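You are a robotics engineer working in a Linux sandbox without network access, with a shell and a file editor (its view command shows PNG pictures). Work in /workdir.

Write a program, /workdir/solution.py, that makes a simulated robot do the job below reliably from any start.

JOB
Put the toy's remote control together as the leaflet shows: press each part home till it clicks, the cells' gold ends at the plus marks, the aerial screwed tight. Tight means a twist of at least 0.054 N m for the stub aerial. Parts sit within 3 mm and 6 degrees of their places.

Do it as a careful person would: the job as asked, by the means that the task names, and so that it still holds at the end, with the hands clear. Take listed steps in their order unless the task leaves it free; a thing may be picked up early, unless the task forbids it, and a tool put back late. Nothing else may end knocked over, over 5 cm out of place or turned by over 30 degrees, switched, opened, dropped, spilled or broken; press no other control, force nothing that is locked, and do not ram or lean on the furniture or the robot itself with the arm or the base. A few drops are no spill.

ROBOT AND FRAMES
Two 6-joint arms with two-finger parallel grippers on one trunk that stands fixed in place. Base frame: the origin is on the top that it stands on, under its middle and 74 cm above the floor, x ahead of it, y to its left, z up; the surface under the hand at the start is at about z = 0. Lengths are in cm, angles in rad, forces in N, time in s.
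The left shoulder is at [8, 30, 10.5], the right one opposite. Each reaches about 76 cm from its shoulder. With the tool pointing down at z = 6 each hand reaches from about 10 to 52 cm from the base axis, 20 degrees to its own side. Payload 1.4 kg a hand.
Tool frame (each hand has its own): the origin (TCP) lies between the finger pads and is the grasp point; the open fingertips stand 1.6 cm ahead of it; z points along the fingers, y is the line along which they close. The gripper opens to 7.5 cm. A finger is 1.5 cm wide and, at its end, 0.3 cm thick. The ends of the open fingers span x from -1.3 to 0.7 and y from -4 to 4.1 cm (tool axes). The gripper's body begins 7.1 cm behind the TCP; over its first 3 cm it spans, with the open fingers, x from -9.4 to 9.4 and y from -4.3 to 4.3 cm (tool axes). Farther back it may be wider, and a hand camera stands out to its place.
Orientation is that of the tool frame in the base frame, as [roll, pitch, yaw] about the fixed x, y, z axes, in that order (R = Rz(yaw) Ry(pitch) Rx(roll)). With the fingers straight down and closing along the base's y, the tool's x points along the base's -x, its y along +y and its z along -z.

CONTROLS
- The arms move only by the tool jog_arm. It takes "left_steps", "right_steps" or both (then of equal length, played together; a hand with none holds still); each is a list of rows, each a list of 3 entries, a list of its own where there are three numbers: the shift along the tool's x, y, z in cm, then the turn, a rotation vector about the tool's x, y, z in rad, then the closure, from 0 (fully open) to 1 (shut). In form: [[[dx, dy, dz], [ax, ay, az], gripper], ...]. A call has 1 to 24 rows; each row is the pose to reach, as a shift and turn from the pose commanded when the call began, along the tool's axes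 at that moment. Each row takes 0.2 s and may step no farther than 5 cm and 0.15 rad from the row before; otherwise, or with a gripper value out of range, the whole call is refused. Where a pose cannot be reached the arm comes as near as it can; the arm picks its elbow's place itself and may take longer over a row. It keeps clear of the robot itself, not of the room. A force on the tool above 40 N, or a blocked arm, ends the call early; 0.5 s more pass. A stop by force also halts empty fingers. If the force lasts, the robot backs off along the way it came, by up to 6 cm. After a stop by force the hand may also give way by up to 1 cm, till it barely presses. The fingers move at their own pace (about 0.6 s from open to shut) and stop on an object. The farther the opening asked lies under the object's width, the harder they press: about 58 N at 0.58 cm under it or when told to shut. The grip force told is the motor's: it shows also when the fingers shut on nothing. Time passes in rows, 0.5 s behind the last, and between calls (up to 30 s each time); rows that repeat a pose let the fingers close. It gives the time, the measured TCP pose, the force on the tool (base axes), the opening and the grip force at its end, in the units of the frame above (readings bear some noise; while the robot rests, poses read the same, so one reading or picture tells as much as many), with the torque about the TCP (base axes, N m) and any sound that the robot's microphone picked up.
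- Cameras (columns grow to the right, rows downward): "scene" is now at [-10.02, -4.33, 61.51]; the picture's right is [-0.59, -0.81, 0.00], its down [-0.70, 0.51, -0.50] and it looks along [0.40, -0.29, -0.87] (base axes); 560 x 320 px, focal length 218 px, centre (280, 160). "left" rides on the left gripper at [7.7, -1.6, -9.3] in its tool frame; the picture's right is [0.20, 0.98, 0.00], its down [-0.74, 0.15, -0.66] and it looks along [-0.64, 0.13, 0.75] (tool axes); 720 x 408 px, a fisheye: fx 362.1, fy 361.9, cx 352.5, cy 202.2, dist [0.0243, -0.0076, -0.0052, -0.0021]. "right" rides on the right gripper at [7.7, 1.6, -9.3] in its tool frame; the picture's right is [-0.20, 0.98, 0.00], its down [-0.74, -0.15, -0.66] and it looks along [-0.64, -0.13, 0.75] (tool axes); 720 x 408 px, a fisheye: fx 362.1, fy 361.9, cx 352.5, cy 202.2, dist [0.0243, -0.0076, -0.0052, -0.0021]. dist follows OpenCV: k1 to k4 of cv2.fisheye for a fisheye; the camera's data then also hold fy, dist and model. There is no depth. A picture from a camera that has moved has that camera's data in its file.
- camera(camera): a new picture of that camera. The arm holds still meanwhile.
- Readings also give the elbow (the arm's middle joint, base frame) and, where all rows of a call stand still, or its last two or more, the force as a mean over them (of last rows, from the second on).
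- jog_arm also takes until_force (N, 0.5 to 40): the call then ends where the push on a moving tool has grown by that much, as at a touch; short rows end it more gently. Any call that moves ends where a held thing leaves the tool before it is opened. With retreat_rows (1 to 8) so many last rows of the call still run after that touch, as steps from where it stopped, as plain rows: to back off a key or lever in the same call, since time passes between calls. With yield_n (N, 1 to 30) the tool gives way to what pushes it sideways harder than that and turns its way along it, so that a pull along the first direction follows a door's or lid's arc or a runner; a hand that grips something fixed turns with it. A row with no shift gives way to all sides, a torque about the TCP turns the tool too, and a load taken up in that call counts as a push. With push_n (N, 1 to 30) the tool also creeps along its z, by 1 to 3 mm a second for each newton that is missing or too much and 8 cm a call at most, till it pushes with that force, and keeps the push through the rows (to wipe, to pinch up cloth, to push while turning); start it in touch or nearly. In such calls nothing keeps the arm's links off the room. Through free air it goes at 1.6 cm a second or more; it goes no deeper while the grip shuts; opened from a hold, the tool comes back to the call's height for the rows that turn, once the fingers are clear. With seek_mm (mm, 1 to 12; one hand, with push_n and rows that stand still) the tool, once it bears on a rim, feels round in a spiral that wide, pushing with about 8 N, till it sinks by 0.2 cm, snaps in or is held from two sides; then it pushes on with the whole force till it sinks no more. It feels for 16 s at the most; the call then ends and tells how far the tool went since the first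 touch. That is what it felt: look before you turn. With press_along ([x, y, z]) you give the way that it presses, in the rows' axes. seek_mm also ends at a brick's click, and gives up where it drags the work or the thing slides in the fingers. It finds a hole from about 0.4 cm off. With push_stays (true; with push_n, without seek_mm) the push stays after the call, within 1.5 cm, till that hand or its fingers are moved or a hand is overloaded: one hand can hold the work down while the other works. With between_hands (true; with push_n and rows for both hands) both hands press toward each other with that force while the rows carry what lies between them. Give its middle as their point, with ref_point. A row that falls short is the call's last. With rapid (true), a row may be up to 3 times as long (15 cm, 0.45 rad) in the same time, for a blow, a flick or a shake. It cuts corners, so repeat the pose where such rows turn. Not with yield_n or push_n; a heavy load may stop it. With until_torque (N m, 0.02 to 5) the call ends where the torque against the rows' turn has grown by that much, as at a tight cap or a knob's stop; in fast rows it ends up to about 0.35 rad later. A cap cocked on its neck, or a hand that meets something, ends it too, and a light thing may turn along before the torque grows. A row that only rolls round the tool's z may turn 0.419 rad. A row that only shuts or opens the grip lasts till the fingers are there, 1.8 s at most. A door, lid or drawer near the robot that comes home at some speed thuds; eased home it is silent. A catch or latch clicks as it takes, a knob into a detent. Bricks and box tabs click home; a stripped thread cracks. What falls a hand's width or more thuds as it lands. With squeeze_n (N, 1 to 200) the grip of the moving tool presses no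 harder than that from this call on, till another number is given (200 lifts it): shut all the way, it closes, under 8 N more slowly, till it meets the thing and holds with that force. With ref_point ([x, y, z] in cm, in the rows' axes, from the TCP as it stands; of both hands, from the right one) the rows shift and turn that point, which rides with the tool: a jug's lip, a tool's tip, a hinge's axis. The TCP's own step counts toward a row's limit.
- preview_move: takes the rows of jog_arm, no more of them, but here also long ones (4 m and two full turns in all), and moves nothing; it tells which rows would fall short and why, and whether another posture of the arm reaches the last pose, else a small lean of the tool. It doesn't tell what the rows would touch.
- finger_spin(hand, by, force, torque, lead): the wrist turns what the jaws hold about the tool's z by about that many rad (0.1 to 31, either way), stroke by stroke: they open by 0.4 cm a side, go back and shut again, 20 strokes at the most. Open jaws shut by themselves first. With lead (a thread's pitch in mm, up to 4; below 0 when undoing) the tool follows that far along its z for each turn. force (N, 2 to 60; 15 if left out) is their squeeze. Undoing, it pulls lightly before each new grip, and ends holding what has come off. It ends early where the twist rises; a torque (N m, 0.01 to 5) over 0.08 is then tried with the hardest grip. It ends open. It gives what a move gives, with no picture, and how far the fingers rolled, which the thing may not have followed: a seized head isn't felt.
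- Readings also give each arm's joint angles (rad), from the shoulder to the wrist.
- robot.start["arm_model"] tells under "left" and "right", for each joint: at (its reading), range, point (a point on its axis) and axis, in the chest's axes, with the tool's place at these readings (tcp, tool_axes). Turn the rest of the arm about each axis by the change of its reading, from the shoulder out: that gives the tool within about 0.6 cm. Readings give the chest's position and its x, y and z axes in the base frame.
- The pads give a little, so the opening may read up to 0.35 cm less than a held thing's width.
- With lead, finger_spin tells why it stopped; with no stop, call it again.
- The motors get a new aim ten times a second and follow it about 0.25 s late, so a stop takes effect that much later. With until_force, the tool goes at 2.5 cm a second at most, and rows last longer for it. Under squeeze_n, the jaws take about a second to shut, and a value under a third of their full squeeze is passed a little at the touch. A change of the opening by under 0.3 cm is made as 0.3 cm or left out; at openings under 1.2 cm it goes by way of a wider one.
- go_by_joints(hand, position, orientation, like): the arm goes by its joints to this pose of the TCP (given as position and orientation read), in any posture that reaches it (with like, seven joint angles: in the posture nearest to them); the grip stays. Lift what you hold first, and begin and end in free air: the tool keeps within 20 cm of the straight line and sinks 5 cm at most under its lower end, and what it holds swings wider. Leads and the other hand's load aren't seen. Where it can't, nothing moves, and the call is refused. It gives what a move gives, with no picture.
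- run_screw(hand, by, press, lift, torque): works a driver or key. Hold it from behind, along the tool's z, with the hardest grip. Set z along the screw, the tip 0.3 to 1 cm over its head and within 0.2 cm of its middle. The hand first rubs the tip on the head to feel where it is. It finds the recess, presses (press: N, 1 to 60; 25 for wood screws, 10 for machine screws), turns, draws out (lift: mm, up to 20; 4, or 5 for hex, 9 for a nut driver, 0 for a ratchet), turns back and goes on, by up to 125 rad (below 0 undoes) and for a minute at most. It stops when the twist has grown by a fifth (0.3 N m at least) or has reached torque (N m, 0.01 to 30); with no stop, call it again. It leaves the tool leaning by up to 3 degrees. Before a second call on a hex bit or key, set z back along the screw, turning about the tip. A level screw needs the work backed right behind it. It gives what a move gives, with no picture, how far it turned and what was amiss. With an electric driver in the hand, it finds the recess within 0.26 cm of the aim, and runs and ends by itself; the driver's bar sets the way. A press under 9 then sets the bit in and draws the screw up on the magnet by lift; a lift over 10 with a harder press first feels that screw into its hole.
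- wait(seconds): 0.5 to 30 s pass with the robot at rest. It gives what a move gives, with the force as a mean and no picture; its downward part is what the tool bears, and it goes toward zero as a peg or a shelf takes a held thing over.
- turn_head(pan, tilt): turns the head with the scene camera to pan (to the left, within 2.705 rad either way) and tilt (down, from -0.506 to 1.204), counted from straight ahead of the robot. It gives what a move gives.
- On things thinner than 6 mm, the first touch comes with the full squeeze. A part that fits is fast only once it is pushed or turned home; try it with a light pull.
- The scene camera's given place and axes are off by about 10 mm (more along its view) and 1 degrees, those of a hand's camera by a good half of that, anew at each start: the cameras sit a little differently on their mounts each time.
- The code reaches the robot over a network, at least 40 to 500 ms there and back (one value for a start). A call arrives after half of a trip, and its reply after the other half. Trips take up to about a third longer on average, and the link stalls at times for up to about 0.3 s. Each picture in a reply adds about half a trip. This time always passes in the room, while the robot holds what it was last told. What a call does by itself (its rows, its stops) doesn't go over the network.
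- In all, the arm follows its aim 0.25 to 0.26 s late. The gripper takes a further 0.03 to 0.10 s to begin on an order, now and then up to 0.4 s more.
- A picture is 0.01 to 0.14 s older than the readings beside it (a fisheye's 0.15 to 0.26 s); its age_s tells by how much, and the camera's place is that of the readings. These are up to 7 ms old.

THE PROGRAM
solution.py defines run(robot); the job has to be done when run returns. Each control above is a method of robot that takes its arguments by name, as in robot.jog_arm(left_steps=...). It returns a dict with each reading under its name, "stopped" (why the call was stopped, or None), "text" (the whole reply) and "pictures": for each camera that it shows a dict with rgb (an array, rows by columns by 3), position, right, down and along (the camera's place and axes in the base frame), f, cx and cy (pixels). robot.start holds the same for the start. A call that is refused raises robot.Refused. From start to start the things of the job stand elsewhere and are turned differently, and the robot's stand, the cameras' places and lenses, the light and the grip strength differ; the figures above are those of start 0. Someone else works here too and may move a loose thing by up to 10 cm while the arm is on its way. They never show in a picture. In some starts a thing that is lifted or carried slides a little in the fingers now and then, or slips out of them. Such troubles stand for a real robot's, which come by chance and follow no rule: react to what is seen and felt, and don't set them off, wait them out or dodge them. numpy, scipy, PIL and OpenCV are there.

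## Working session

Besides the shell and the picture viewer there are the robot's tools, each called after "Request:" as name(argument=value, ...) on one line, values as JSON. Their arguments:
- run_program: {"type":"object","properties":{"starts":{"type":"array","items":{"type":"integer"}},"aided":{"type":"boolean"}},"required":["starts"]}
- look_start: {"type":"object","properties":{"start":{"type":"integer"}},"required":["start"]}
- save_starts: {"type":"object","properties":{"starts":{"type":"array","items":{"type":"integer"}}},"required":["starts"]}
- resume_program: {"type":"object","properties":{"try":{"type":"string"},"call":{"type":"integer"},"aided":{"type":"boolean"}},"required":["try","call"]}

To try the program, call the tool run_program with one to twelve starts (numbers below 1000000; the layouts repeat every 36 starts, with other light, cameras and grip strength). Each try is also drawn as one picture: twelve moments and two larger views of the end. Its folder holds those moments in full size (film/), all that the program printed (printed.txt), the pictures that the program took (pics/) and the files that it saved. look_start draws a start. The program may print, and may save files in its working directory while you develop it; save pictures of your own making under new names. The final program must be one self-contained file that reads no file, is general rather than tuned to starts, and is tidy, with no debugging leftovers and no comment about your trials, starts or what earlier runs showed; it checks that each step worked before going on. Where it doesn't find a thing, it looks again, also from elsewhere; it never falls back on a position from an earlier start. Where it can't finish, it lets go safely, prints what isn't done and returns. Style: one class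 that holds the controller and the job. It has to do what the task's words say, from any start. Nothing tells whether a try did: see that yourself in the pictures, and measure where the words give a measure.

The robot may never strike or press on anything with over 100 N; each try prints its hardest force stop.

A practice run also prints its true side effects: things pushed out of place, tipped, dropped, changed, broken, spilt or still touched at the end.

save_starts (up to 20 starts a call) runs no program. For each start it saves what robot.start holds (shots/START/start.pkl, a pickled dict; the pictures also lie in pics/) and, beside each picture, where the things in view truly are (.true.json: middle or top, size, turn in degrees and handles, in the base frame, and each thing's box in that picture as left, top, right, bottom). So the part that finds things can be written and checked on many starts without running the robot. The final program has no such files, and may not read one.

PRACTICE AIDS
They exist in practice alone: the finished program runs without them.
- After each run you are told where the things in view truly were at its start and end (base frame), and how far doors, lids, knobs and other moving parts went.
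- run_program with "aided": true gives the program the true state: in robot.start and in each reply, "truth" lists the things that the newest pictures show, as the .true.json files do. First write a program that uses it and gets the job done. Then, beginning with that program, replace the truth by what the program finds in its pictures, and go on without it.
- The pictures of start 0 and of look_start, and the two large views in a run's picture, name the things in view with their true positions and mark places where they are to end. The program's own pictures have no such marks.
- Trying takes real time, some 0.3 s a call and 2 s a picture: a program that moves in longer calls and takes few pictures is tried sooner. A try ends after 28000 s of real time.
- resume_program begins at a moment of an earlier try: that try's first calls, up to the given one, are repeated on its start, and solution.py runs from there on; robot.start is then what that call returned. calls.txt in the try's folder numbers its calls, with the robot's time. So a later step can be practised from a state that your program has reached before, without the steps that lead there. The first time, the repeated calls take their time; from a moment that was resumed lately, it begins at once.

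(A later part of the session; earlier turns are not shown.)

```bash
cd /workdir; ls; wc -l src/*.py; cat mk.sh final.sh; ls runs | tail -20
```

```text
clean_061.py
clean_085.py
dev
final.sh
mk.sh
pics
runs
shots
solution.py
src
src_042
src_045
src_047
src_048
src_061
src_072
src_078
src_081
src_084
start0
   229 src/a_geom.py
   238 src/b_parts.py
   237 src/c_vision.py
   208 src/d_arm.py
   263 src/e_motion.py
   329 src/f_look.py
   142 src/g_plan.py
   446 src/h_handle.py
   162 src/i_find.py
   276 src/j_job.py
  2530 total
#!/bin/sh
cd /workdir; cat src/[a-y]_*.py dev/devcls.py "$1" > solution.py; shift
[ -n "$1" ] && python -c "import base64,zlib,sys;print('\nSTATE =',[base64.b64encode(zlib.compress(open(f,'rb').read())) for f in sys.argv[1:]])" "$@" >> solution.py
python -c "import ast;ast.parse(open('solution.py').read())"
#!/bin/sh
# builds the clean solution.py from src
cd /workdir
cat src/[a-y]_*.py | grep -v '^ *self\.trace(' | python -c "
import sys,re
s=sys.stdin.read()
s=s.replace('except RuntimeError as trouble:\n                self.free_hands()','except RuntimeError:\n                self.free_hands()')
s=re.sub(r'\n{4,}','\n\n\n',s)
assert 'trace' not in s
open('solution.py','w').write(s)"
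python -c "import ast;ast.parse(open('solution.py').read())"
awk 'length>120' solution.py | wc -l; wc -l solution.py
085_start260
085_start261
085_start262
085_start263
086_start243
087_start243
088_start243
089_start264
089_start265
089_start266
089_start267
089_start268
089_start269
089_start270
089_start271
089_start272
089_start273
089_start274
089_start275
090_start264
```

```bash
cd /workdir; cat src/h_handle.py
```

```text
    # ------------------------------------------------------------ picking and placing

    def aim(self, arm, point, **view):
        """Points a hand's camera at a spot, with the fingers out of the way; tells whether that could be done."""
        if arm.closure > 0.8 and arm.held is None:
            self.set_opening(arm, 3)
        tool = self.vantage(arm, point, **view)
        if tool is None:
            return False
        try:
            self.travel(arm, tool)
        except RuntimeError:
            return False
        return True

    def touch(self, arm, force=2.5, rows=6):
        """Creeps straight down till the tool bears with that force."""
        self.case.group = None
        for push in (force, force + 1):
            self.jog(arm, [np.zeros(6)] * rows, True, push_n=push, press_along=(-self.tool(arm)[2, :3]).tolist())
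            if self.reading[arm.hand + "_ft_force"][2] > 0.8 * force:
                break

    def bear(self, arm, start, end, turn=0.0):
        """Takes the downward force at the fingertips from start to end, and turns them clockwise about the upright.

        Each joint is aimed as far beyond its place as the force will bend it, so that the push stays straight.
        """
        self.case.group, tool = None, self.tool(arm)
        tips = pose(carry(tool, (0.05, 0, TIP)))
        shares = np.r_[np.linspace(0, 1, max(5, int(turn / 0.125) + 2)), 1, 1]
        turns = np.array([flat(0, 0, 0, -turn * share) for share in shares])
        joints = backward(arm, tips @ turns @ inverse(tips) @ tool)
        joints -= [(start + share * (end - start)) * jacobian(arm, posture, tips[:3, 3])[2] / STIFFNESS
                   for share, posture in zip(shares, joints)]
        poses = forward(arm, joints - arm.bias)
        return self.jog(arm, [offset(poses[0], row) for row in poses[1:]], True)

    def press(self, arm, forces, lowest=-np.inf):
        """Presses harder and harder on what the tool touches, and eases off again.

        It ends at a click, or where the fingertips sink below the lowest height in the case, having slid off.
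        """
        load = 0
        for force in forces:
            load = force if self.bear(arm, load, force) else 0
            if self.clicked or not load or self.lowest_tip(arm, self.case.pose) + GIVE * load < lowest:
                break
        if load:
            self.bear(arm, load, 0)

    def lowest_tip(self, arm, frame=np.eye(4)):
        corners = [(x, side * (self.opening(arm) / 2 + 0.15), TIP) for x in (-0.3, 0.7) for side in (1, -1)]
        return carry(inverse(frame) @ self.tool(arm), corners)[:, 2].min()

    def sight(self, shot, thing):
        """Finds a thing anew, keeping the turn that the plan counts on."""
        before, name = thing.pose, thing.name
        if self.locate(shot, thing, anywhere=True) is None or thing.name != name:
            raise RuntimeError(f"the {name} is not where it was")
        turn = yaw_of(thing.pose) - yaw_of(before)
        period = thing.kind.period
        self.put(thing, thing.pose @ flat(0, 0, 0, (wrap(turn, period) if period else 0) - turn))

    def pick(self, thing, plan):
        """Takes a thing. A touch on the ground beside it tells how far along the line of sight it lies."""
        arm, hold = plan.arm, plan.hold
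        self.set_opening(arm, plan.opening)
        support = self.support(thing, thing.pose[:2, 3])
        back, feels = not support.raised, hold.feels and support.firm
        self.travel(arm, withdrawn(thing.pose @ plan.approach, thing.kind.lift, back))
        planned = thing.pose
        for height in (2.2, 0.2 if feels else 0.0):
            shot = self.snap(arm)
            self.sight(shot, thing)
            if np.linalg.norm(offset(planned, thing.pose) * (1, 1, 0, 0, 0, 6)) > 2.5:
                raise RuntimeError(f"the {thing.name} has been moved")
            self.move(arm, withdrawn(thing.pose @ plan.approach, height, back), within=0.15)
        if feels:
            self.touch(arm)
            higher = self.lowest_tip(arm) - hold.ground - thing.pose[2, 3]
            self.trace("floor", higher)
            if higher > 1.1:
                raise RuntimeError(f"the fingers met something beside the {thing.name}")
            sight = thing.pose[:3, 3] - shot.camera[:3, 3]
            self.put(thing, shifted(thing.pose, sight * higher / min(sight[2], -3)))
            self.move(arm, thing.pose @ plan.approach, within=0.15)
        thing.handled = True
        self.grip(arm, GRIP)
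        in_tool = inverse(self.tool(arm)) @ thing.pose
        self.trace("hold", offset(inverse(hold.tool), in_tool))
        if abs(arm.span - hold.width + 0.1) > min(0.35, hold.width / 2):
            raise RuntimeError(f"the grip on the {thing.name} failed")
        ideal = inverse(hold.tool)
        slip = np.r_[(in_tool - ideal)[:3, 3], rotvec(in_tool[:3, :3] @ ideal[:3, :3].T)] * (1, 0, 1, 0, 1, 0)
        arm.held, thing.holder, thing.group = thing, arm.hand, None
        thing.in_tool = thing.anchor = pose(ideal[:3, 3] + slip[:3], rotation(slip[3:]) @ ideal[:3, :3])
        if thing.astray and self.sticks(arm):
            self.leave_stuck(arm)
            raise RuntimeError(f"the {thing.name} sticks in the case")
        thing.astray = self.clicked = False
        self.rise(arm, 4.5, back)

    def sticks(self, arm):
        """Tells whether the part in the fingers is lodged in the case, by a light pull."""
        place, spot = arm.held.place, carry(inverse(self.case.pose) @ self.tool(arm), arm.held.in_tool[:3, 3])
        inside = place is not None and self.beyond(self.case, carry(self.case.pose, spot)) < 0
        return inside and spot[2] < place.pose[2, 3] + place.rim + 0.6 and self.lifts_case(arm, spot)

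    def lifts_case(self, arm, spot, back=False):
        """Lifts the hand a little; if that spot of the case comes along, lowers both again."""
        start = self.tool(arm)
        self.move(arm, withdrawn(start, 1.3, back), within=0.2)
        shot = self.masked(self.snap(arm), self.case)
        along, behind = inverse(start @ arm.mount) @ self.case.pose, inverse(shot.camera) @ self.case.pose
        fits = [self.rate(shot, self.case, T, belief(T, [0.5] * 3 + [0.08] * 3), (10, 6, 4, 2.5, 1.5))
                for T in (along, behind)]
        best = max(fits, key=lambda result: result.quality)
        gone = carry(inverse(best.pose) @ along, spot)[2] - spot[2]
        self.trace("pull", (round(gone, 2), [round(result.quality, 2) for result in fits]))
        if best.quality < 0.6 or gone > 0.6:
            return False
        self.move(arm, start, within=0.4)
        return True

    def leave_stuck(self, arm):
        part = arm.held
        self.let_go(arm, 0.45)
        part.seated = inverse(self.case.pose) @ part.pose
        reshape(part, upright(part.name))

    def set_down(self, arm, goal):
        """Sets the part in the fingers on the table."""
        part = arm.held
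        tool = goal @ inverse(part.in_tool)
        self.travel(arm, shifted(tool, 4.5 * EZ))
        self.move(arm, shifted(tool, 0.7 * EZ))
        self.touch(arm)
        self.let_go(arm, min(1.2, GRASPS[part.name][0].spare))
        self.rise(arm, part.kind.lift)

    def check_held(self, shot, carried):
        """Measures how the part sits in the fingers; one that has been carried may have slid.

        A long part fits well even then, so it is sought more widely for as long as it stands out from the case. A true
        slide shows as a shift in the picture; a fit that differs in depth alone is a false one.
        """
        part = shot.arm.held
        result = self.measure_held(shot)
        long, high = part.kind.high[0] > 2, self.height(shot.arm, np.eye(4)) > 4.5
        if long and high or (long or carried) and result.merit < 1.2:
            wider = self.measure_held(shot, True)
            sight, slide = unit(result.pose[:3, 3]), (wider.pose - result.pose)[:3, 3]
            shows = abs(sight @ slide) < 1.5 * np.linalg.norm(np.cross(sight, slide)) + 0.2
            if shows and wider.merit > result.merit + 0.15 and wider.quality > 0.55:
                result, part.anchor = wider, shot.arm.mount @ wider.pose
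        part.in_tool = shot.arm.mount @ result.pose

    def compare(self, arm, seat, carried=False):
        """How far the part in the fingers is from a pose in the case's frame, by one picture of both."""
        shot = self.snap(arm)
        if self.locate(shot, self.case, anywhere=True) is None:
            raise RuntimeError("the case is not where it was")
        self.check_held(shot, carried)
        miss = offset(self.case.pose @ seat, self.tool(arm) @ arm.held.in_tool)
        self.trace("miss", miss)
        return miss

    def stroke(self, arm, goal, lift=1.6, aside=(0, 0)):
        """Lifts the tool and lowers it to the goal, from that far aside.

        The joints' friction acts alike in every stroke, so it cancels.
        """
        start = self.tool(arm)
        top = pose((*goal[:2, 3] + aside, max(goal[2, 3] + lift, start[2, 3])), goal[:3, :3])
        raised = pose((*start[:2, 3], top[2, 3]), start[:3, :3])
        poses = np.vstack([[start], glide(start, raised, 2), glide(raised, top, 3), glide(top, goal, 6), [goal]])
        joints = backward(arm, poses)
        if leeway(arm, joints).min() < -0.01:
            raise RuntimeError("a pose is out of reach")
        poses = forward(arm, joints - arm.bias)
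        self.jog(arm, [offset(poses[0], row) for row in poses[1:]], True)

    def steer(self, arm, seat, tolerance, tries):
        """Brings the part in the fingers to a pose in the case's frame."""
        for _ in range(tries):
            (self.move if tolerance > 0.3 else self.stroke)(arm, self.case.pose @ seat @ inverse(arm.held.in_tool))
            if self.off_by(arm.held, self.compare(arm, seat, True)) < tolerance:
                return

    def off_by(self, part, miss):
        return np.hypot(miss[0], abs(miss[1]) + part.kind.high[0] * abs(miss[5]))

    def learn_depth(self, arm, excess):
        """The part bore on something that much earlier than expected: it lies farther along the line of sight."""
        part = arm.held
        sight = part.in_tool[:3, 3] - arm.mount[:3, 3]
        part.in_tool = part.anchor = shifted(part.in_tool, sight * excess / -(self.tool(arm)[2, :3] @ sight))

    def height(self, arm, seat):
        """How far the part in the fingers is above its seat, by the last picture and the readings since."""
        return offset(self.case.pose @ seat, self.tool(arm) @ arm.held.in_tool)[2]

    def approach(self, arm, place, seat):
        """Brings the part in the fingers to just above its place."""
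        above = shifted(seat, (0, 1.5 * (place.name == "face cover"), 4.5))
        for _ in range(3):
            self.travel(arm, self.case.pose @ above @ inverse(arm.held.in_tool))
            if np.linalg.norm(self.compare(arm, above, True)[:2]) < 2:
                break
        self.steer(arm, shifted(seat, (place.rim + 1.4) * EZ), 0.5, 3)
        self.steer(arm, shifted(seat, (place.rim + 0.35) * EZ), 0.12, 3)

    def tap(self, arm, seat, shift, aside=(0, 0)):
        """Sets the part in the fingers lightly on the case, that far from its seat, and tells where it has landed."""
        self.stroke(arm, self.case.pose @ seat @ pose(shift) @ inverse(arm.held.in_tool), aside=aside)
        self.touch(arm, 3.5)
        return self.compare(arm, seat)

    def insert(self, arm, place, seat):
        """Taps the part on its place till it sinks onto its pins, and presses it.

        The picture tells little of a small part's depth; its landings beside the pins do. A part that lands on the
        same spot wherever it is aimed is led there by its pins.
        """
        part, small = arm.held, arm.held.kind.high[0] < 2
        spots = lattice(np.eye(3), (0.4, 0.4, 0), (16, 16, 0))
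        odds = (1 + (spots ** 2).sum(1) / 0.15 ** 2) ** -2.5
        if place.spot is None:
            beside = 0.45 * part.in_tool[1, :3] * (1, 1, 0) + (place.rim - 0.2) * EZ
            self.learn_depth(arm, np.clip(self.tap(arm, seat, beside)[2] - place.rim, -0.3, 0.6))
        level, taps, doubted = place.rim - 0.2, [], not small
        while len(taps) < 12:
            aim = spots[(np.exp(-((spots[:, None] - spots) ** 2).sum(2) / 0.1 ** 2) @ odds).argmax()]
            miss = self.tap(arm, seat, aim + min(level, place.rim) * EZ)
            level = miss[2]
            taps.append((aim[:2], miss[:2]))
            aims, landings = np.linalg.norm(np.ptp(taps[-4:], axis=0), axis=1)
            if len(taps) > 3 and aims > 0.2 and landings < 0.1:
                self.learn_depth(arm, level - place.entered + 0.15)
                level = place.entered - 0.15
            if not self.clicked and (level < place.entered or np.linalg.norm(miss[:2] - aim[:2]) < 0.1):
                self.press(arm, place.pushes[:1 if len(taps) < 4 or np.linalg.norm(miss[:2]) > 0.15 else 3])
                sunk = self.height(arm, seat) < place.entered
                if not (self.clicked or sunk or part.name == "aerial"):
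                    level = self.compare(arm, seat)[2]
                    sunk = level < place.entered
                if sunk and not self.clicked:
                    self.press(arm, place.pushes[1:])
                    if self.sticks(arm) if part.name == "aerial" else doubted or place.spot is None:
                        return
                    doubted = True
                    if not (self.clicked or part.name == "aerial"):
                        level = self.compare(arm, seat)[2]
            if self.clicked:
                return
            for spot, share in ((miss, 0.75), (aim, 0.3)):
                odds *= 1 - share * np.exp(-(((spots[:, :2] - spot[:2]) ** 2).sum(1) / 0.11 ** 2) ** 2)
            if small:
                excess = np.clip(0.7 * (level - place.rim), -0.1 - 0.25 * (level < place.entered), 0.3)
                self.learn_depth(arm, excess)
                level -= excess
        raise RuntimeError(f"the {part.name} does not go onto its pins")

    def lay_on(self, arm, place, seat):
        """Lays the battery cover over its pins, as deep as the face cover lets the fingers go, and drops it on them.

        It comes down at a slant and meets the face cover's side, which sets it straight.
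        """
        part, height = arm.held, place.rim
        for tries in range(14):
            inward = -0.15 if height > place.rim + 0.45 else 0.15
            miss = self.tap(arm, seat, (0, inward, place.rim) @ seat[:3, :3], -0.8 * self.case.pose[:2, 1])
            height = miss[2]
            if height < place.rim + 0.2 + 0.02 * tries and self.off_by(part, miss) < 0.08 + 0.01 * tries:
                return self.drop(arm)
        raise RuntimeError("the battery cover does not go onto its pins")

    def drop(self, arm):
        """Opens the fingers a little. A part that stays on top of its pins would topple, so it is gripped again."""
        part = arm.held
        self.let_go(arm, 0.45)
        shot = self.snap(arm)
        guesses = [inverse(shot.camera) @ shifted(part.pose, -depth * EZ) for depth in (0, 0.5)]
        fits = [self.rate(shot, part, T, belief(T, (0.02, 0.05, 0.3, 0.01, 0.01, 0.005)), others=self.remote_in(shot))
                for T in guesses]
        sunk = -offset(guesses[0], max(fits, key=lambda result: result.merit).pose)[2]
        self.trace("drop", round(sunk, 2))
        if sunk < 0.3:
            self.grip(arm, GRIP)
            if arm.span > 0.5:
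                arm.held, part.holder = part, arm.hand
                raise RuntimeError(f"the {part.name} has not dropped onto its pins")

    def clear_rim(self, arm):
        """Lifts the fingertips over the case's rim, since they would jam in it if they opened there."""
        lack = RIM + 0.25 - self.lowest_tip(arm, self.case.pose)
        if lack > 0.1:
            self.move(arm, shifted(self.tool(arm), lack * EZ), within=0.1)

    def let_go(self, arm, extra=0.7):
        part = arm.held
        self.put(part, self.tool(arm) @ part.in_tool)
        opening = min(self.opening(arm) + extra, 7.5)
        for _ in range(3):
            if self.set_opening(arm, opening) and self.opening(arm) > opening - 0.3:
                break
        arm.held = part.holder = part.group = None

    # ------------------------------------------------------------ working with shut fingertips

    def harmless(self, place=None):
        """The things of the remote that the fingertips may come near: the low ones and the one on that place."""
        return [t for t in self.remote() if t.place is place or t.name not in ("aerial", "knob", "switch")]

    def hover(self, tools, extra, skip, gap=0.0):
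        """Brings the fingertips over the handiest of some tool poses in the case's frame; gives the arm and pose."""
        costs = np.add([self.awkwardness(arm, self.case.pose @ tools, gap, skip) for arm in self.arms.values()], extra)
        if not np.isfinite(np.min(costs)):
            raise RuntimeError("no hand gets there")
        hand, way = np.unravel_index(np.argmin(costs), np.shape(costs))
        arm = self.arms[HANDS[hand]]
        self.set_opening(arm, gap)
        self.travel(arm, shifted(self.case.pose @ tools[way], 4.5 * EZ))
        self.sight(self.snap(arm), self.case)
        self.move(arm, shifted(self.case.pose @ tools[way], 2.2 * EZ))
        return arm, tools[way]

    def push_home(self, place):
        """Presses a part that lies on its place."""
        yaws = np.add.outer((0, PI), (0, 0.2, -0.2)).ravel() if place.gap else ROUND
        if place.name == "cell":
            yaws = np.r_[yaws, -ROUND[1:6]]
        ways = np.array([(yaw, pitch) for yaw in yaws for pitch in (0, 0.15, -0.15, 0.35, -0.35)])
        tools = np.array([flat(*place.spot) @ poke(*way) for way in ways])
        arm, tool = self.hover(tools, abs(np.sin(ways)) @ (2, 5), self.harmless(place), place.gap)
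        for tries in range(6):
            self.stroke(arm, shifted(self.case.pose @ tool, 0.9 * EZ), 1.2)
            self.sight(self.snap(arm), self.case)
            miss = offset(self.case.pose @ tool, self.tool(arm))
            self.trace("tips", miss)
            if np.linalg.norm(miss[:2]) < 0.12 + 0.02 * tries:
                break
        self.touch(arm)
        self.press(arm, PUSHES, place.spot[2] - 0.3)
        self.rise(arm, 4.5)

    def shove(self, spot, heading):
        """Sweeps the fingertips level up to a spot of the remote's outline, which pushes in what stands out there."""
        ways = np.array([(yaw, back, side) for yaw in (PI, PI / 2, -PI / 2) for back in (0, 0.2, 0.4, 0.6)
                         for side in (0, 0.25, -0.25, 0.5, -0.5)])
        tools = np.array([flat(*spot, heading) @ pose(-1.6 * EX, -back * EY) @ pose(turn=side * EX) @ poke(yaw, 0)
                          for yaw, back, side in ways])
        ahead, skip = rotation(heading * EZ)[:, 0], self.harmless()
        ends = [self.awkwardness(arm, self.case.pose @ shifted(tools, 1.85 * ahead), 0.0, skip)
                for arm in self.arms.values()]
        arm, tool = self.hover(tools, ends + abs(ways[:, 1:]).sum(1), skip)
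        self.sight(self.snap(arm), self.case)
        self.move(arm, self.case.pose @ tool, within=0.15)
        self.case.group = None
        self.move(arm, self.case.pose @ shifted(tool, 1.85 * ahead), 0.3)
        self.move(arm, self.case.pose @ shifted(tool, 0.5 * ahead), within=0.6)
        self.rise(arm, 4.5)

    def square_up(self):
        """Pushes the battery cover flush with the face cover's ends and side, so that it drops onto its pins.

        A side that no hand gets to is left out.
        """
        for spot, heading in (((7.5, -0.8, 2.05), PI), ((-7.5, -0.8, 2.05), 0), ((0, -3.1, 2.05), PI / 2)):
            try:
                self.shove(spot, heading)
            except RuntimeError as trouble:
                self.trace("left out", trouble)
                self.free_hands()

    # ------------------------------------------------------------ the aerial's thread

    def on_stud(self, yaw):
        """The tool with its fingertips around the aerial's foot; at yaw 0 they flare away from the knob beside it."""
        return self.case.pose @ flat(STUD, BOARD_ROW) @ grasp(0, 3.4, yaw)

    def sweep(self, arm):
        """The first and the last yaw of the longest clockwise stroke that the arm can make on the aerial."""
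        yaws = np.arange(1.8, -1.9, -0.2)
        costs = self.awkwardness(arm, np.array([self.on_stud(yaw) for yaw in yaws]), 2.0, self.remote(), 1.5)
        spans = [(yaws[a], yaws[b]) for a in range(len(yaws)) for b in range(a, min(a + 13, len(yaws)))
                 if (costs[a:b + 1] < 1.3).all()]
        return max(spans, key=lambda span: span[0] - span[1] - 0.002 * abs(sum(span)), default=(yaws[0], yaws[0]))

    def regrip(self, arm):
        """Takes the aerial's foot anew, at the beginning of a stroke."""
        yaw = self.sweep(arm)[0]
        self.set_opening(arm, 2.0)
        self.move(arm, pose((*self.tool(arm)[:2, 3], self.on_stud(yaw)[2, 3] + 1.2), self.tool(arm)[:3, :3]), within=1)
        self.move(arm, shifted(self.on_stud(yaw), 1.2 * EZ), within=0.3)
        self.sight(self.snap(arm), self.case)
        self.move(arm, self.on_stud(yaw), within=0.15)
        self.grip(arm, GRIP)
        if abs(self.opening(arm) - 1.28) > 0.25:
            raise RuntimeError("the fingers missed the aerial")

    def twist(self, arm):
        return np.mean([self.call("wait", seconds=0.5)[arm.hand + "_torque"][2] for _ in range(8)])

    def run_down(self, arm):
        """Turns the aerial down its thread in long strokes till near the end, and reads the twist that this takes."""
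        thread = self.thread
        while thread.left > 0.1:
            start, case = yaw_of(self.tool(arm)), yaw_of(self.case.pose)
            span = -yaw_of(inverse(self.on_stud(self.sweep(arm)[1])) @ self.tool(arm))
            self.bear(arm, 0, 10)
            self.bear(arm, 10, 10, min(max(span, 0.4), 2.4, thread.left + 0.1))
            turn = wrap(start - yaw_of(self.tool(arm)))
            thread.left -= turn
            if thread.left < 6 or not thread.twists:
                thread.twists.append(self.twist(arm))
            self.bear(arm, 10, 0)
            self.regrip(arm)
            dragged = wrap(case - yaw_of(self.case.pose))
            thread.left = thread.left + dragged if dragged < 0.5 * turn + 0.1 else 0
        self.trace("free", np.round(thread.twists, 3))

    def screw_tight(self, arm):
        """Turns the aerial in short steps till it is tight, and gives the twist beyond that of the free thread.

        The hand bears down meanwhile, which keeps the case from turning along.
        """
        most, case = 0, yaw_of(self.case.pose)
        for _ in range(12):
            span = -yaw_of(inverse(self.on_stud(self.sweep(arm)[1])) @ self.tool(arm))
            self.bear(arm, 0, 19)
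            for _ in range(int(np.clip(span / 0.12, 3, 6))):
                self.bear(arm, 19, 19, 0.12)
                most = max(most, self.twist(arm) - np.median(self.thread.twists))
                self.trace("twist", round(most, 3))
                if most > 1.5 * TIGHT:
                    break
            self.bear(arm, 19, 0)
            if most > 1.5 * TIGHT:
                break
            self.regrip(arm)
            if wrap(case - yaw_of(self.case.pose)) > 0.3:
                break
        return most
```

```bash
cd /workdir; cat src/j_job.py
```

```text
    # ------------------------------------------------------------ the job

    def station_costs(self, poses):
        """How awkward the work would be with the case at each of the poses.

        A part may be set in with the hand either way round, but for the cell next to the aerial and the face cover,
        past which each hand's camera sees the case from one side only.
        """
        holds = [flat(x, BOARD_ROW) @ grasp(0, 2.0, yaw) for x in (0, 4.1, -4.1) for yaw in (0, PI)]
        holds += [pose((x, CELL_ROW, 1.2), CELL_TILT * EX) @ grasp(0, 0, yaw)
                  for x, yaw in ((-2.8, 0), (-2.8, PI), (2.8, PI - 0.1), (2.8, PI + 0.1))]
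        holds += [flat(STUD, BOARD_ROW) @ grasp(0, 3.4, yaw) for yaw in np.arange(-1.8, 1.9, 0.45)]
        tools = (poses[:, None] @ np.array(holds)).reshape(-1, 4, 4)
        costs = np.array([self.awkwardness(arm, tools, 2.5, self.remote()).reshape(len(poses), -1)
                          for arm in self.arms.values()])
        cover = np.minimum(np.minimum(costs[0, :, 0], costs[1, :, 1]), 0 if self.face.fast else 4)
        parts, cell = np.minimum(costs[..., 2:8:2], costs[..., 3:8:2]), costs[..., 8:10].max(2)
        turning = (costs[..., 10:] < 1.3).sum(2).max(0)
        if self.thread is not None:
            parts, turning = parts[..., 2:], 6
        return (np.minimum(parts.min(0), 6).sum(1) + 0.3 * np.minimum(parts.max(0), 3).sum(1)
                + cover + np.minimum(cell.min(0), 3) + 0.6 * np.maximum(6 - turning, 0) ** 1.5)

    def settle_case(self, patience):
        """Moves the case to where both hands can work on it, unless it lies level and about as well where it is."""
        self.find(self.case)
        spots = []
        for poses in self.free_spots(self.case):
            if len(spots) < 9 and all(np.linalg.norm(poses[0][:2, 3] - other[0][:2, 3]) > 3.5 for other in spots):
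                spots.append(poses)
        poses = np.vstack([self.case.pose[None]] + spots)
        costs = self.station_costs(poses) + 6 * (poses[:, 2, 2] < np.cos(LEVEL))
        self.trace("station", (costs[0], costs.min(), poses[costs.argmin()][:2, 3], yaw_of(poses[costs.argmin()])))
        if costs[0] > costs.min() + patience:
            better = costs < costs.min() + patience / 2
            plan = self.fetch(self.case, poses[better], self.remote(), extra=2 * costs[better])
            self.set_down(plan.arm, poses[better][plan.goal])
            self.find(self.case)
        self.station = self.case.pose

    def seats(self, place):
        """The poses in which a part may sit on a place; a cell's gold end belongs at the plus mark."""
        if place.name != "cell":
            yaws = np.arange(0, 2 * PI - 0.01, KINDS[place.name].period or PI / 6)
            return [place.pose @ flat(0, 0, 0, yaw) for yaw in yaws]
        plus = self.plus[int(place.pose[0, 3] < 0)]
        if abs(plus) < 0.3:
            raise RuntimeError("the plus mark can't be made out")
        return [place.pose @ flat(0, 0, 0, PI * (plus < 0))]

    def demands(self, place):
        """The goals for a part that is to go on a place, what lies in the fingers' way, and how tool poses suit."""
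        sweeps = {hand: self.sweep(arm) for hand, arm in self.arms.items() if place.name == "aerial"}

        def suits(arm, tools):
            yaws = np.arctan2(*-(inverse(self.case.pose) @ tools)[:, 1::-1, 0].T)
            if sweeps:
                first, last = sweeps[arm.hand]
                return abs(yaws - first) + 3 * (2.4 - first + last)
            blind = (place.name == "face cover") & ((inverse(self.case.pose) @ tools @ arm.mount)[:, 1, 3] > BOARD_ROW)
            return np.where(place.free | (abs(np.sin(yaws)) < 0.3), 6.0 * blind, np.inf)

        tilt = pose(place.pose[:3, 3], place.tilt * EX) @ pose(-place.pose[:3, 3])
        return Rec(tilt=tilt, goals=self.case.pose @ tilt @ self.seats(place), suits=suits,
                   skip=[t for t in self.remote() if t.name != "aerial"])

    def tip_over(self, part, demands):
        """Tips a part that does not stand over an edge, till it falls upright or at least onto its side."""
        standing, fallen = new_thing(upright(part.name)), part.kind.fallen
        onward = self.place_costs(standing, demands.goals, demands.skip, demands.suits).min(0)
        onward += [hold.cost for hold in GRASPS[standing.name]]
        spots = []
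        for poses in self.free_spots(part, part.pose[:2, 3])[:1] + self.free_spots(part):
            if len(spots) < 5 and all(np.linalg.norm(poses[0][:2, 3] - other[0][:2, 3]) > 5 for other in spots):
                spots.append(poses)
        poses, ways = np.vstack(spots), len(part.kind.tipped)
        further = (self.place_costs(standing, poses, [part]) + onward).min((1, 2))
        goals = (poses[:, None] @ part.kind.tipped).reshape(-1, 4, 4)
        plan = self.fetch(part, goals, extra=np.repeat(np.minimum(further, 5), ways))
        self.set_down(plan.arm, goals[plan.goal])
        reshape(part, fallen)
        part.pose = poses[plan.goal // ways]
        self.find(part)
        if part.name != fallen:
            raise RuntimeError(f"the {standing.name} has fallen another way")

    def bring(self, part, place):
        """Takes a part to its place and puts it on its pins."""
        self.find(part)
        demands = self.demands(place)
        while part.name != place.name:
            self.tip_over(part, demands)
        plan = self.fetch(part, demands.goals, demands.skip, demands.suits)
        arm, seat = plan.arm, self.seats(place)[plan.goal]
        part.in_tool = part.anchor = part.in_tool @ inverse(demands.tilt @ seat) @ seat
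        self.approach(arm, place, seat)
        (self.lay_on if place.entered is None else self.insert)(arm, place, seat)
        if part.name == "aerial":
            arm.held = part.holder = None
            part.seated = seat
            return
        if part.name == "cell":
            self.clear_rim(arm)
        if arm.held is not None:
            self.let_go(arm, 0.45 if part.name == "cell" else 0.7)
        part.fast = self.clicked
        part.seated = seat if part.fast or place.spot is None else shifted(seat, 0.4 * EZ)
        self.rise(arm, 4.5)
        self.sight(self.snap(arm), self.case)

    def sits(self, part, seat):
        """Tells whether a picture shows the part in its seat."""
        shot = self.snap(self.busy)
        self.sight(shot, self.case)
        T = inverse(shot.camera) @ self.case.pose @ seat
        prior = belief(T, (0.1, 0.1, 0.05, 0.02, 0.02, 0.02))
        found = self.rate(shot, part, T, prior, (10, 6, 4, 2.5, 1.5), self.remote_in(shot))
        self.trace("seat", (part.name, round(found.quality, 2), round(found.score, 2), offset(T, found.pose)))
        return found.merit > 0.9 and np.linalg.norm(offset(T, found.pose)[:2]) < 0.25

    def fasten(self, part, place):
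        """Makes a part that lies on its place sit home; if it won't, it is taken for loose again."""
        seat = max(self.seats(place), key=lambda seat: np.sum(seat[:3, :3] * part.seated[:3, :3]))
        if place.spot is not None and not self.clicked:
            if place.entered is None and part.pushes % 3:
                self.square_up()
            self.push_home(place)
        part.fast = self.clicked or place.spot is None and self.sits(part, seat)
        if part.fast:
            part.seated = seat
            return
        part.pushes += 1
        if part.pushes % (3 if place.entered is None else 2) == 0:
            self.tumble(part)
        raise RuntimeError(f"the {part.name} does not sit home")

    def tighten(self, part, place):
        """Screws down the aerial, which sits on its stud."""
        if self.thread is None:
            self.thread = Rec(left=THREAD - 0.6, twists=[])
            part.seated, part.fast = shifted(place.pose, -0.2 * EZ), True
            self.put(self.case, self.case.pose)
        arm = self.busy
        if arm.closure < 1:
            arm = max(self.arms.values(), key=lambda a: np.subtract(*self.sweep(a)))
            over = [within_reach(arm, shifted(self.on_stud(self.sweep(arm)[0]), height * EZ)) for height in (8.5, 4)]
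            self.set_opening(arm, 3.2)
            self.travel(arm, over[0])
            self.sight(self.snap(arm), self.case)
            self.move(arm, over[1])
            self.regrip(arm)
        self.run_down(arm)
        part.seated[2, 3] = 2.63
        twist = self.screw_tight(arm)
        self.set_opening(arm, 2.0)
        self.rise(arm, 2)
        self.set_opening(arm, 3.2)
        self.rise(arm, 7)
        if twist < 1.2 * TIGHT:
            raise RuntimeError("the aerial is not tight")

    def fit_part(self, place):
        part = next((t for t in self.things if t.place is place), None)
        if part is None:
            spare = [t for t in self.things if t.place is None and upright(t.name) == place.name]
            part = min(spare, key=lambda t: np.inf if t.pose is None else self.beyond(self.case, t.pose[:2, 3]))
            part.place, self.clicked = place, False
        loose, failures = part.seated is None, len(self.shunned)
        if loose and failures:
            self.tumble(part)
        displaced = loose and failures < 4 and np.linalg.norm(offset(self.station, self.case.pose)[:2]) > 3
        in_way = loose and part.handled and (part.pose is None or self.beyond(self.case, part.pose[:2, 3]) < 2)
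        if not in_way and (displaced or failures in (4, 8)):
            self.settle_case(1.5 if displaced else 0.5)
        if loose:
            self.bring(part, place)
        if part.name == "aerial":
            self.tighten(part, place)
        elif not part.fast:
            self.fasten(part, place)

    def press_again(self, places, count):
        """Presses at one place after the other, using up the list, till that many parts are latched."""
        while places and self.latched < count:
            self.clicked = False
            self.push_home(places.pop())
        if self.latched < count:
            print("A part has come loose and does not click home again.")
            self.latched = count

    def secure(self, fitted):
        """Sees to it that each part with a latch has clicked once more than it has popped loose.

        The sound does not tell which part it was, so those that no cover hides are tried, covers first.
        """
        places = [place for place in fitted if place.spot is not None]
        covers = [place for place in places if place.name.endswith("cover")]
        bare = [place for place in places
                if place.pose[2, 3] > 3 or all(cover.pose[1, 3] * place.pose[1, 3] < 0 for cover in covers)]
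        self.attempt(self.press_again, 2 * (bare + covers), len(places))

    def free_hands(self):
        """Puts down what a hand still holds, and lifts the hands."""
        for arm in self.arms.values():
            part = arm.held
            if part is not None and self.empty(arm):
                self.let_go(arm, 2.5)
                self.put(part, flat(*part.pose[:2, 3], part.kind.stand, yaw_of(part.pose)))
                part.trust = 0.0
            elif part is not None and self.sticks(arm):
                self.leave_stuck(arm)
            elif part is not None:
                self.rise(arm, 3)
                self.put_aside(arm)
            elif 0.2 < self.opening(arm) and arm.closure == 1:
                self.set_opening(arm, self.opening(arm) + 0.7)
            if self.tool(arm)[2, 3] < 12:
                self.rise(arm, 13 - self.tool(arm)[2, 3])

    def put_aside(self, arm):
        part = arm.held
        for poses in self.free_spots(part, self.tool(arm)[:2, 3])[::3]:
            costs = self.awkwardness(arm, poses @ inverse(part.in_tool), self.opening(arm) + 1.2, [part])
            if costs.min() < 2:
                return self.set_down(arm, poses[costs.argmin()])
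        raise RuntimeError(f"there is no room for the {part.name}")

    def attempt(self, step, *arguments):
        """Does a step; where it goes wrong, frees the hands, looks for the case again and begins anew."""
        self.shunned = []
        for failures in range(12):
            try:
                if failures:
                    self.free_hands()
                    if self.tuned():
                        self.find(self.case)
                return step(*arguments)
            except TROUBLES as trouble:
                self.trace("TROUBLE", trouble)
                self.shunned.append((self.busy.hand, self.tool(self.busy)))
                last = trouble
        raise last

    def stand_back(self):
        """Ends with empty, lifted hands. A part that can't be put aside is lowered and let go where it is."""
        for in_place in (False, False, True):
            try:
                for arm in self.arms.values():
                    if in_place and arm.held is not None:
                        self.touch(arm, rows=24)
                        self.let_go(arm)
                return self.free_hands()
            except TROUBLES as trouble:
                last = trouble
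        print(f"The hands are not clear because {last}.")

    def work(self):
        done = 0
        try:
            for arm in self.arms.values():
                self.attempt(self.calibrate_camera, arm)
            self.attempt(self.survey)
            self.attempt(self.take_stock)
            self.attempt(self.settle_case, 1.5)
            for place in PLACES:
                self.attempt(self.fit_part, place)
                done += 1
                self.secure(PLACES[:done])
        except TROUBLES as trouble:
            print(f"Stopped because {trouble}. Not done: " + ", ".join(place.name for place in PLACES[done:]))
        self.stand_back()


def run(robot):
    Assembler(robot).work()
```

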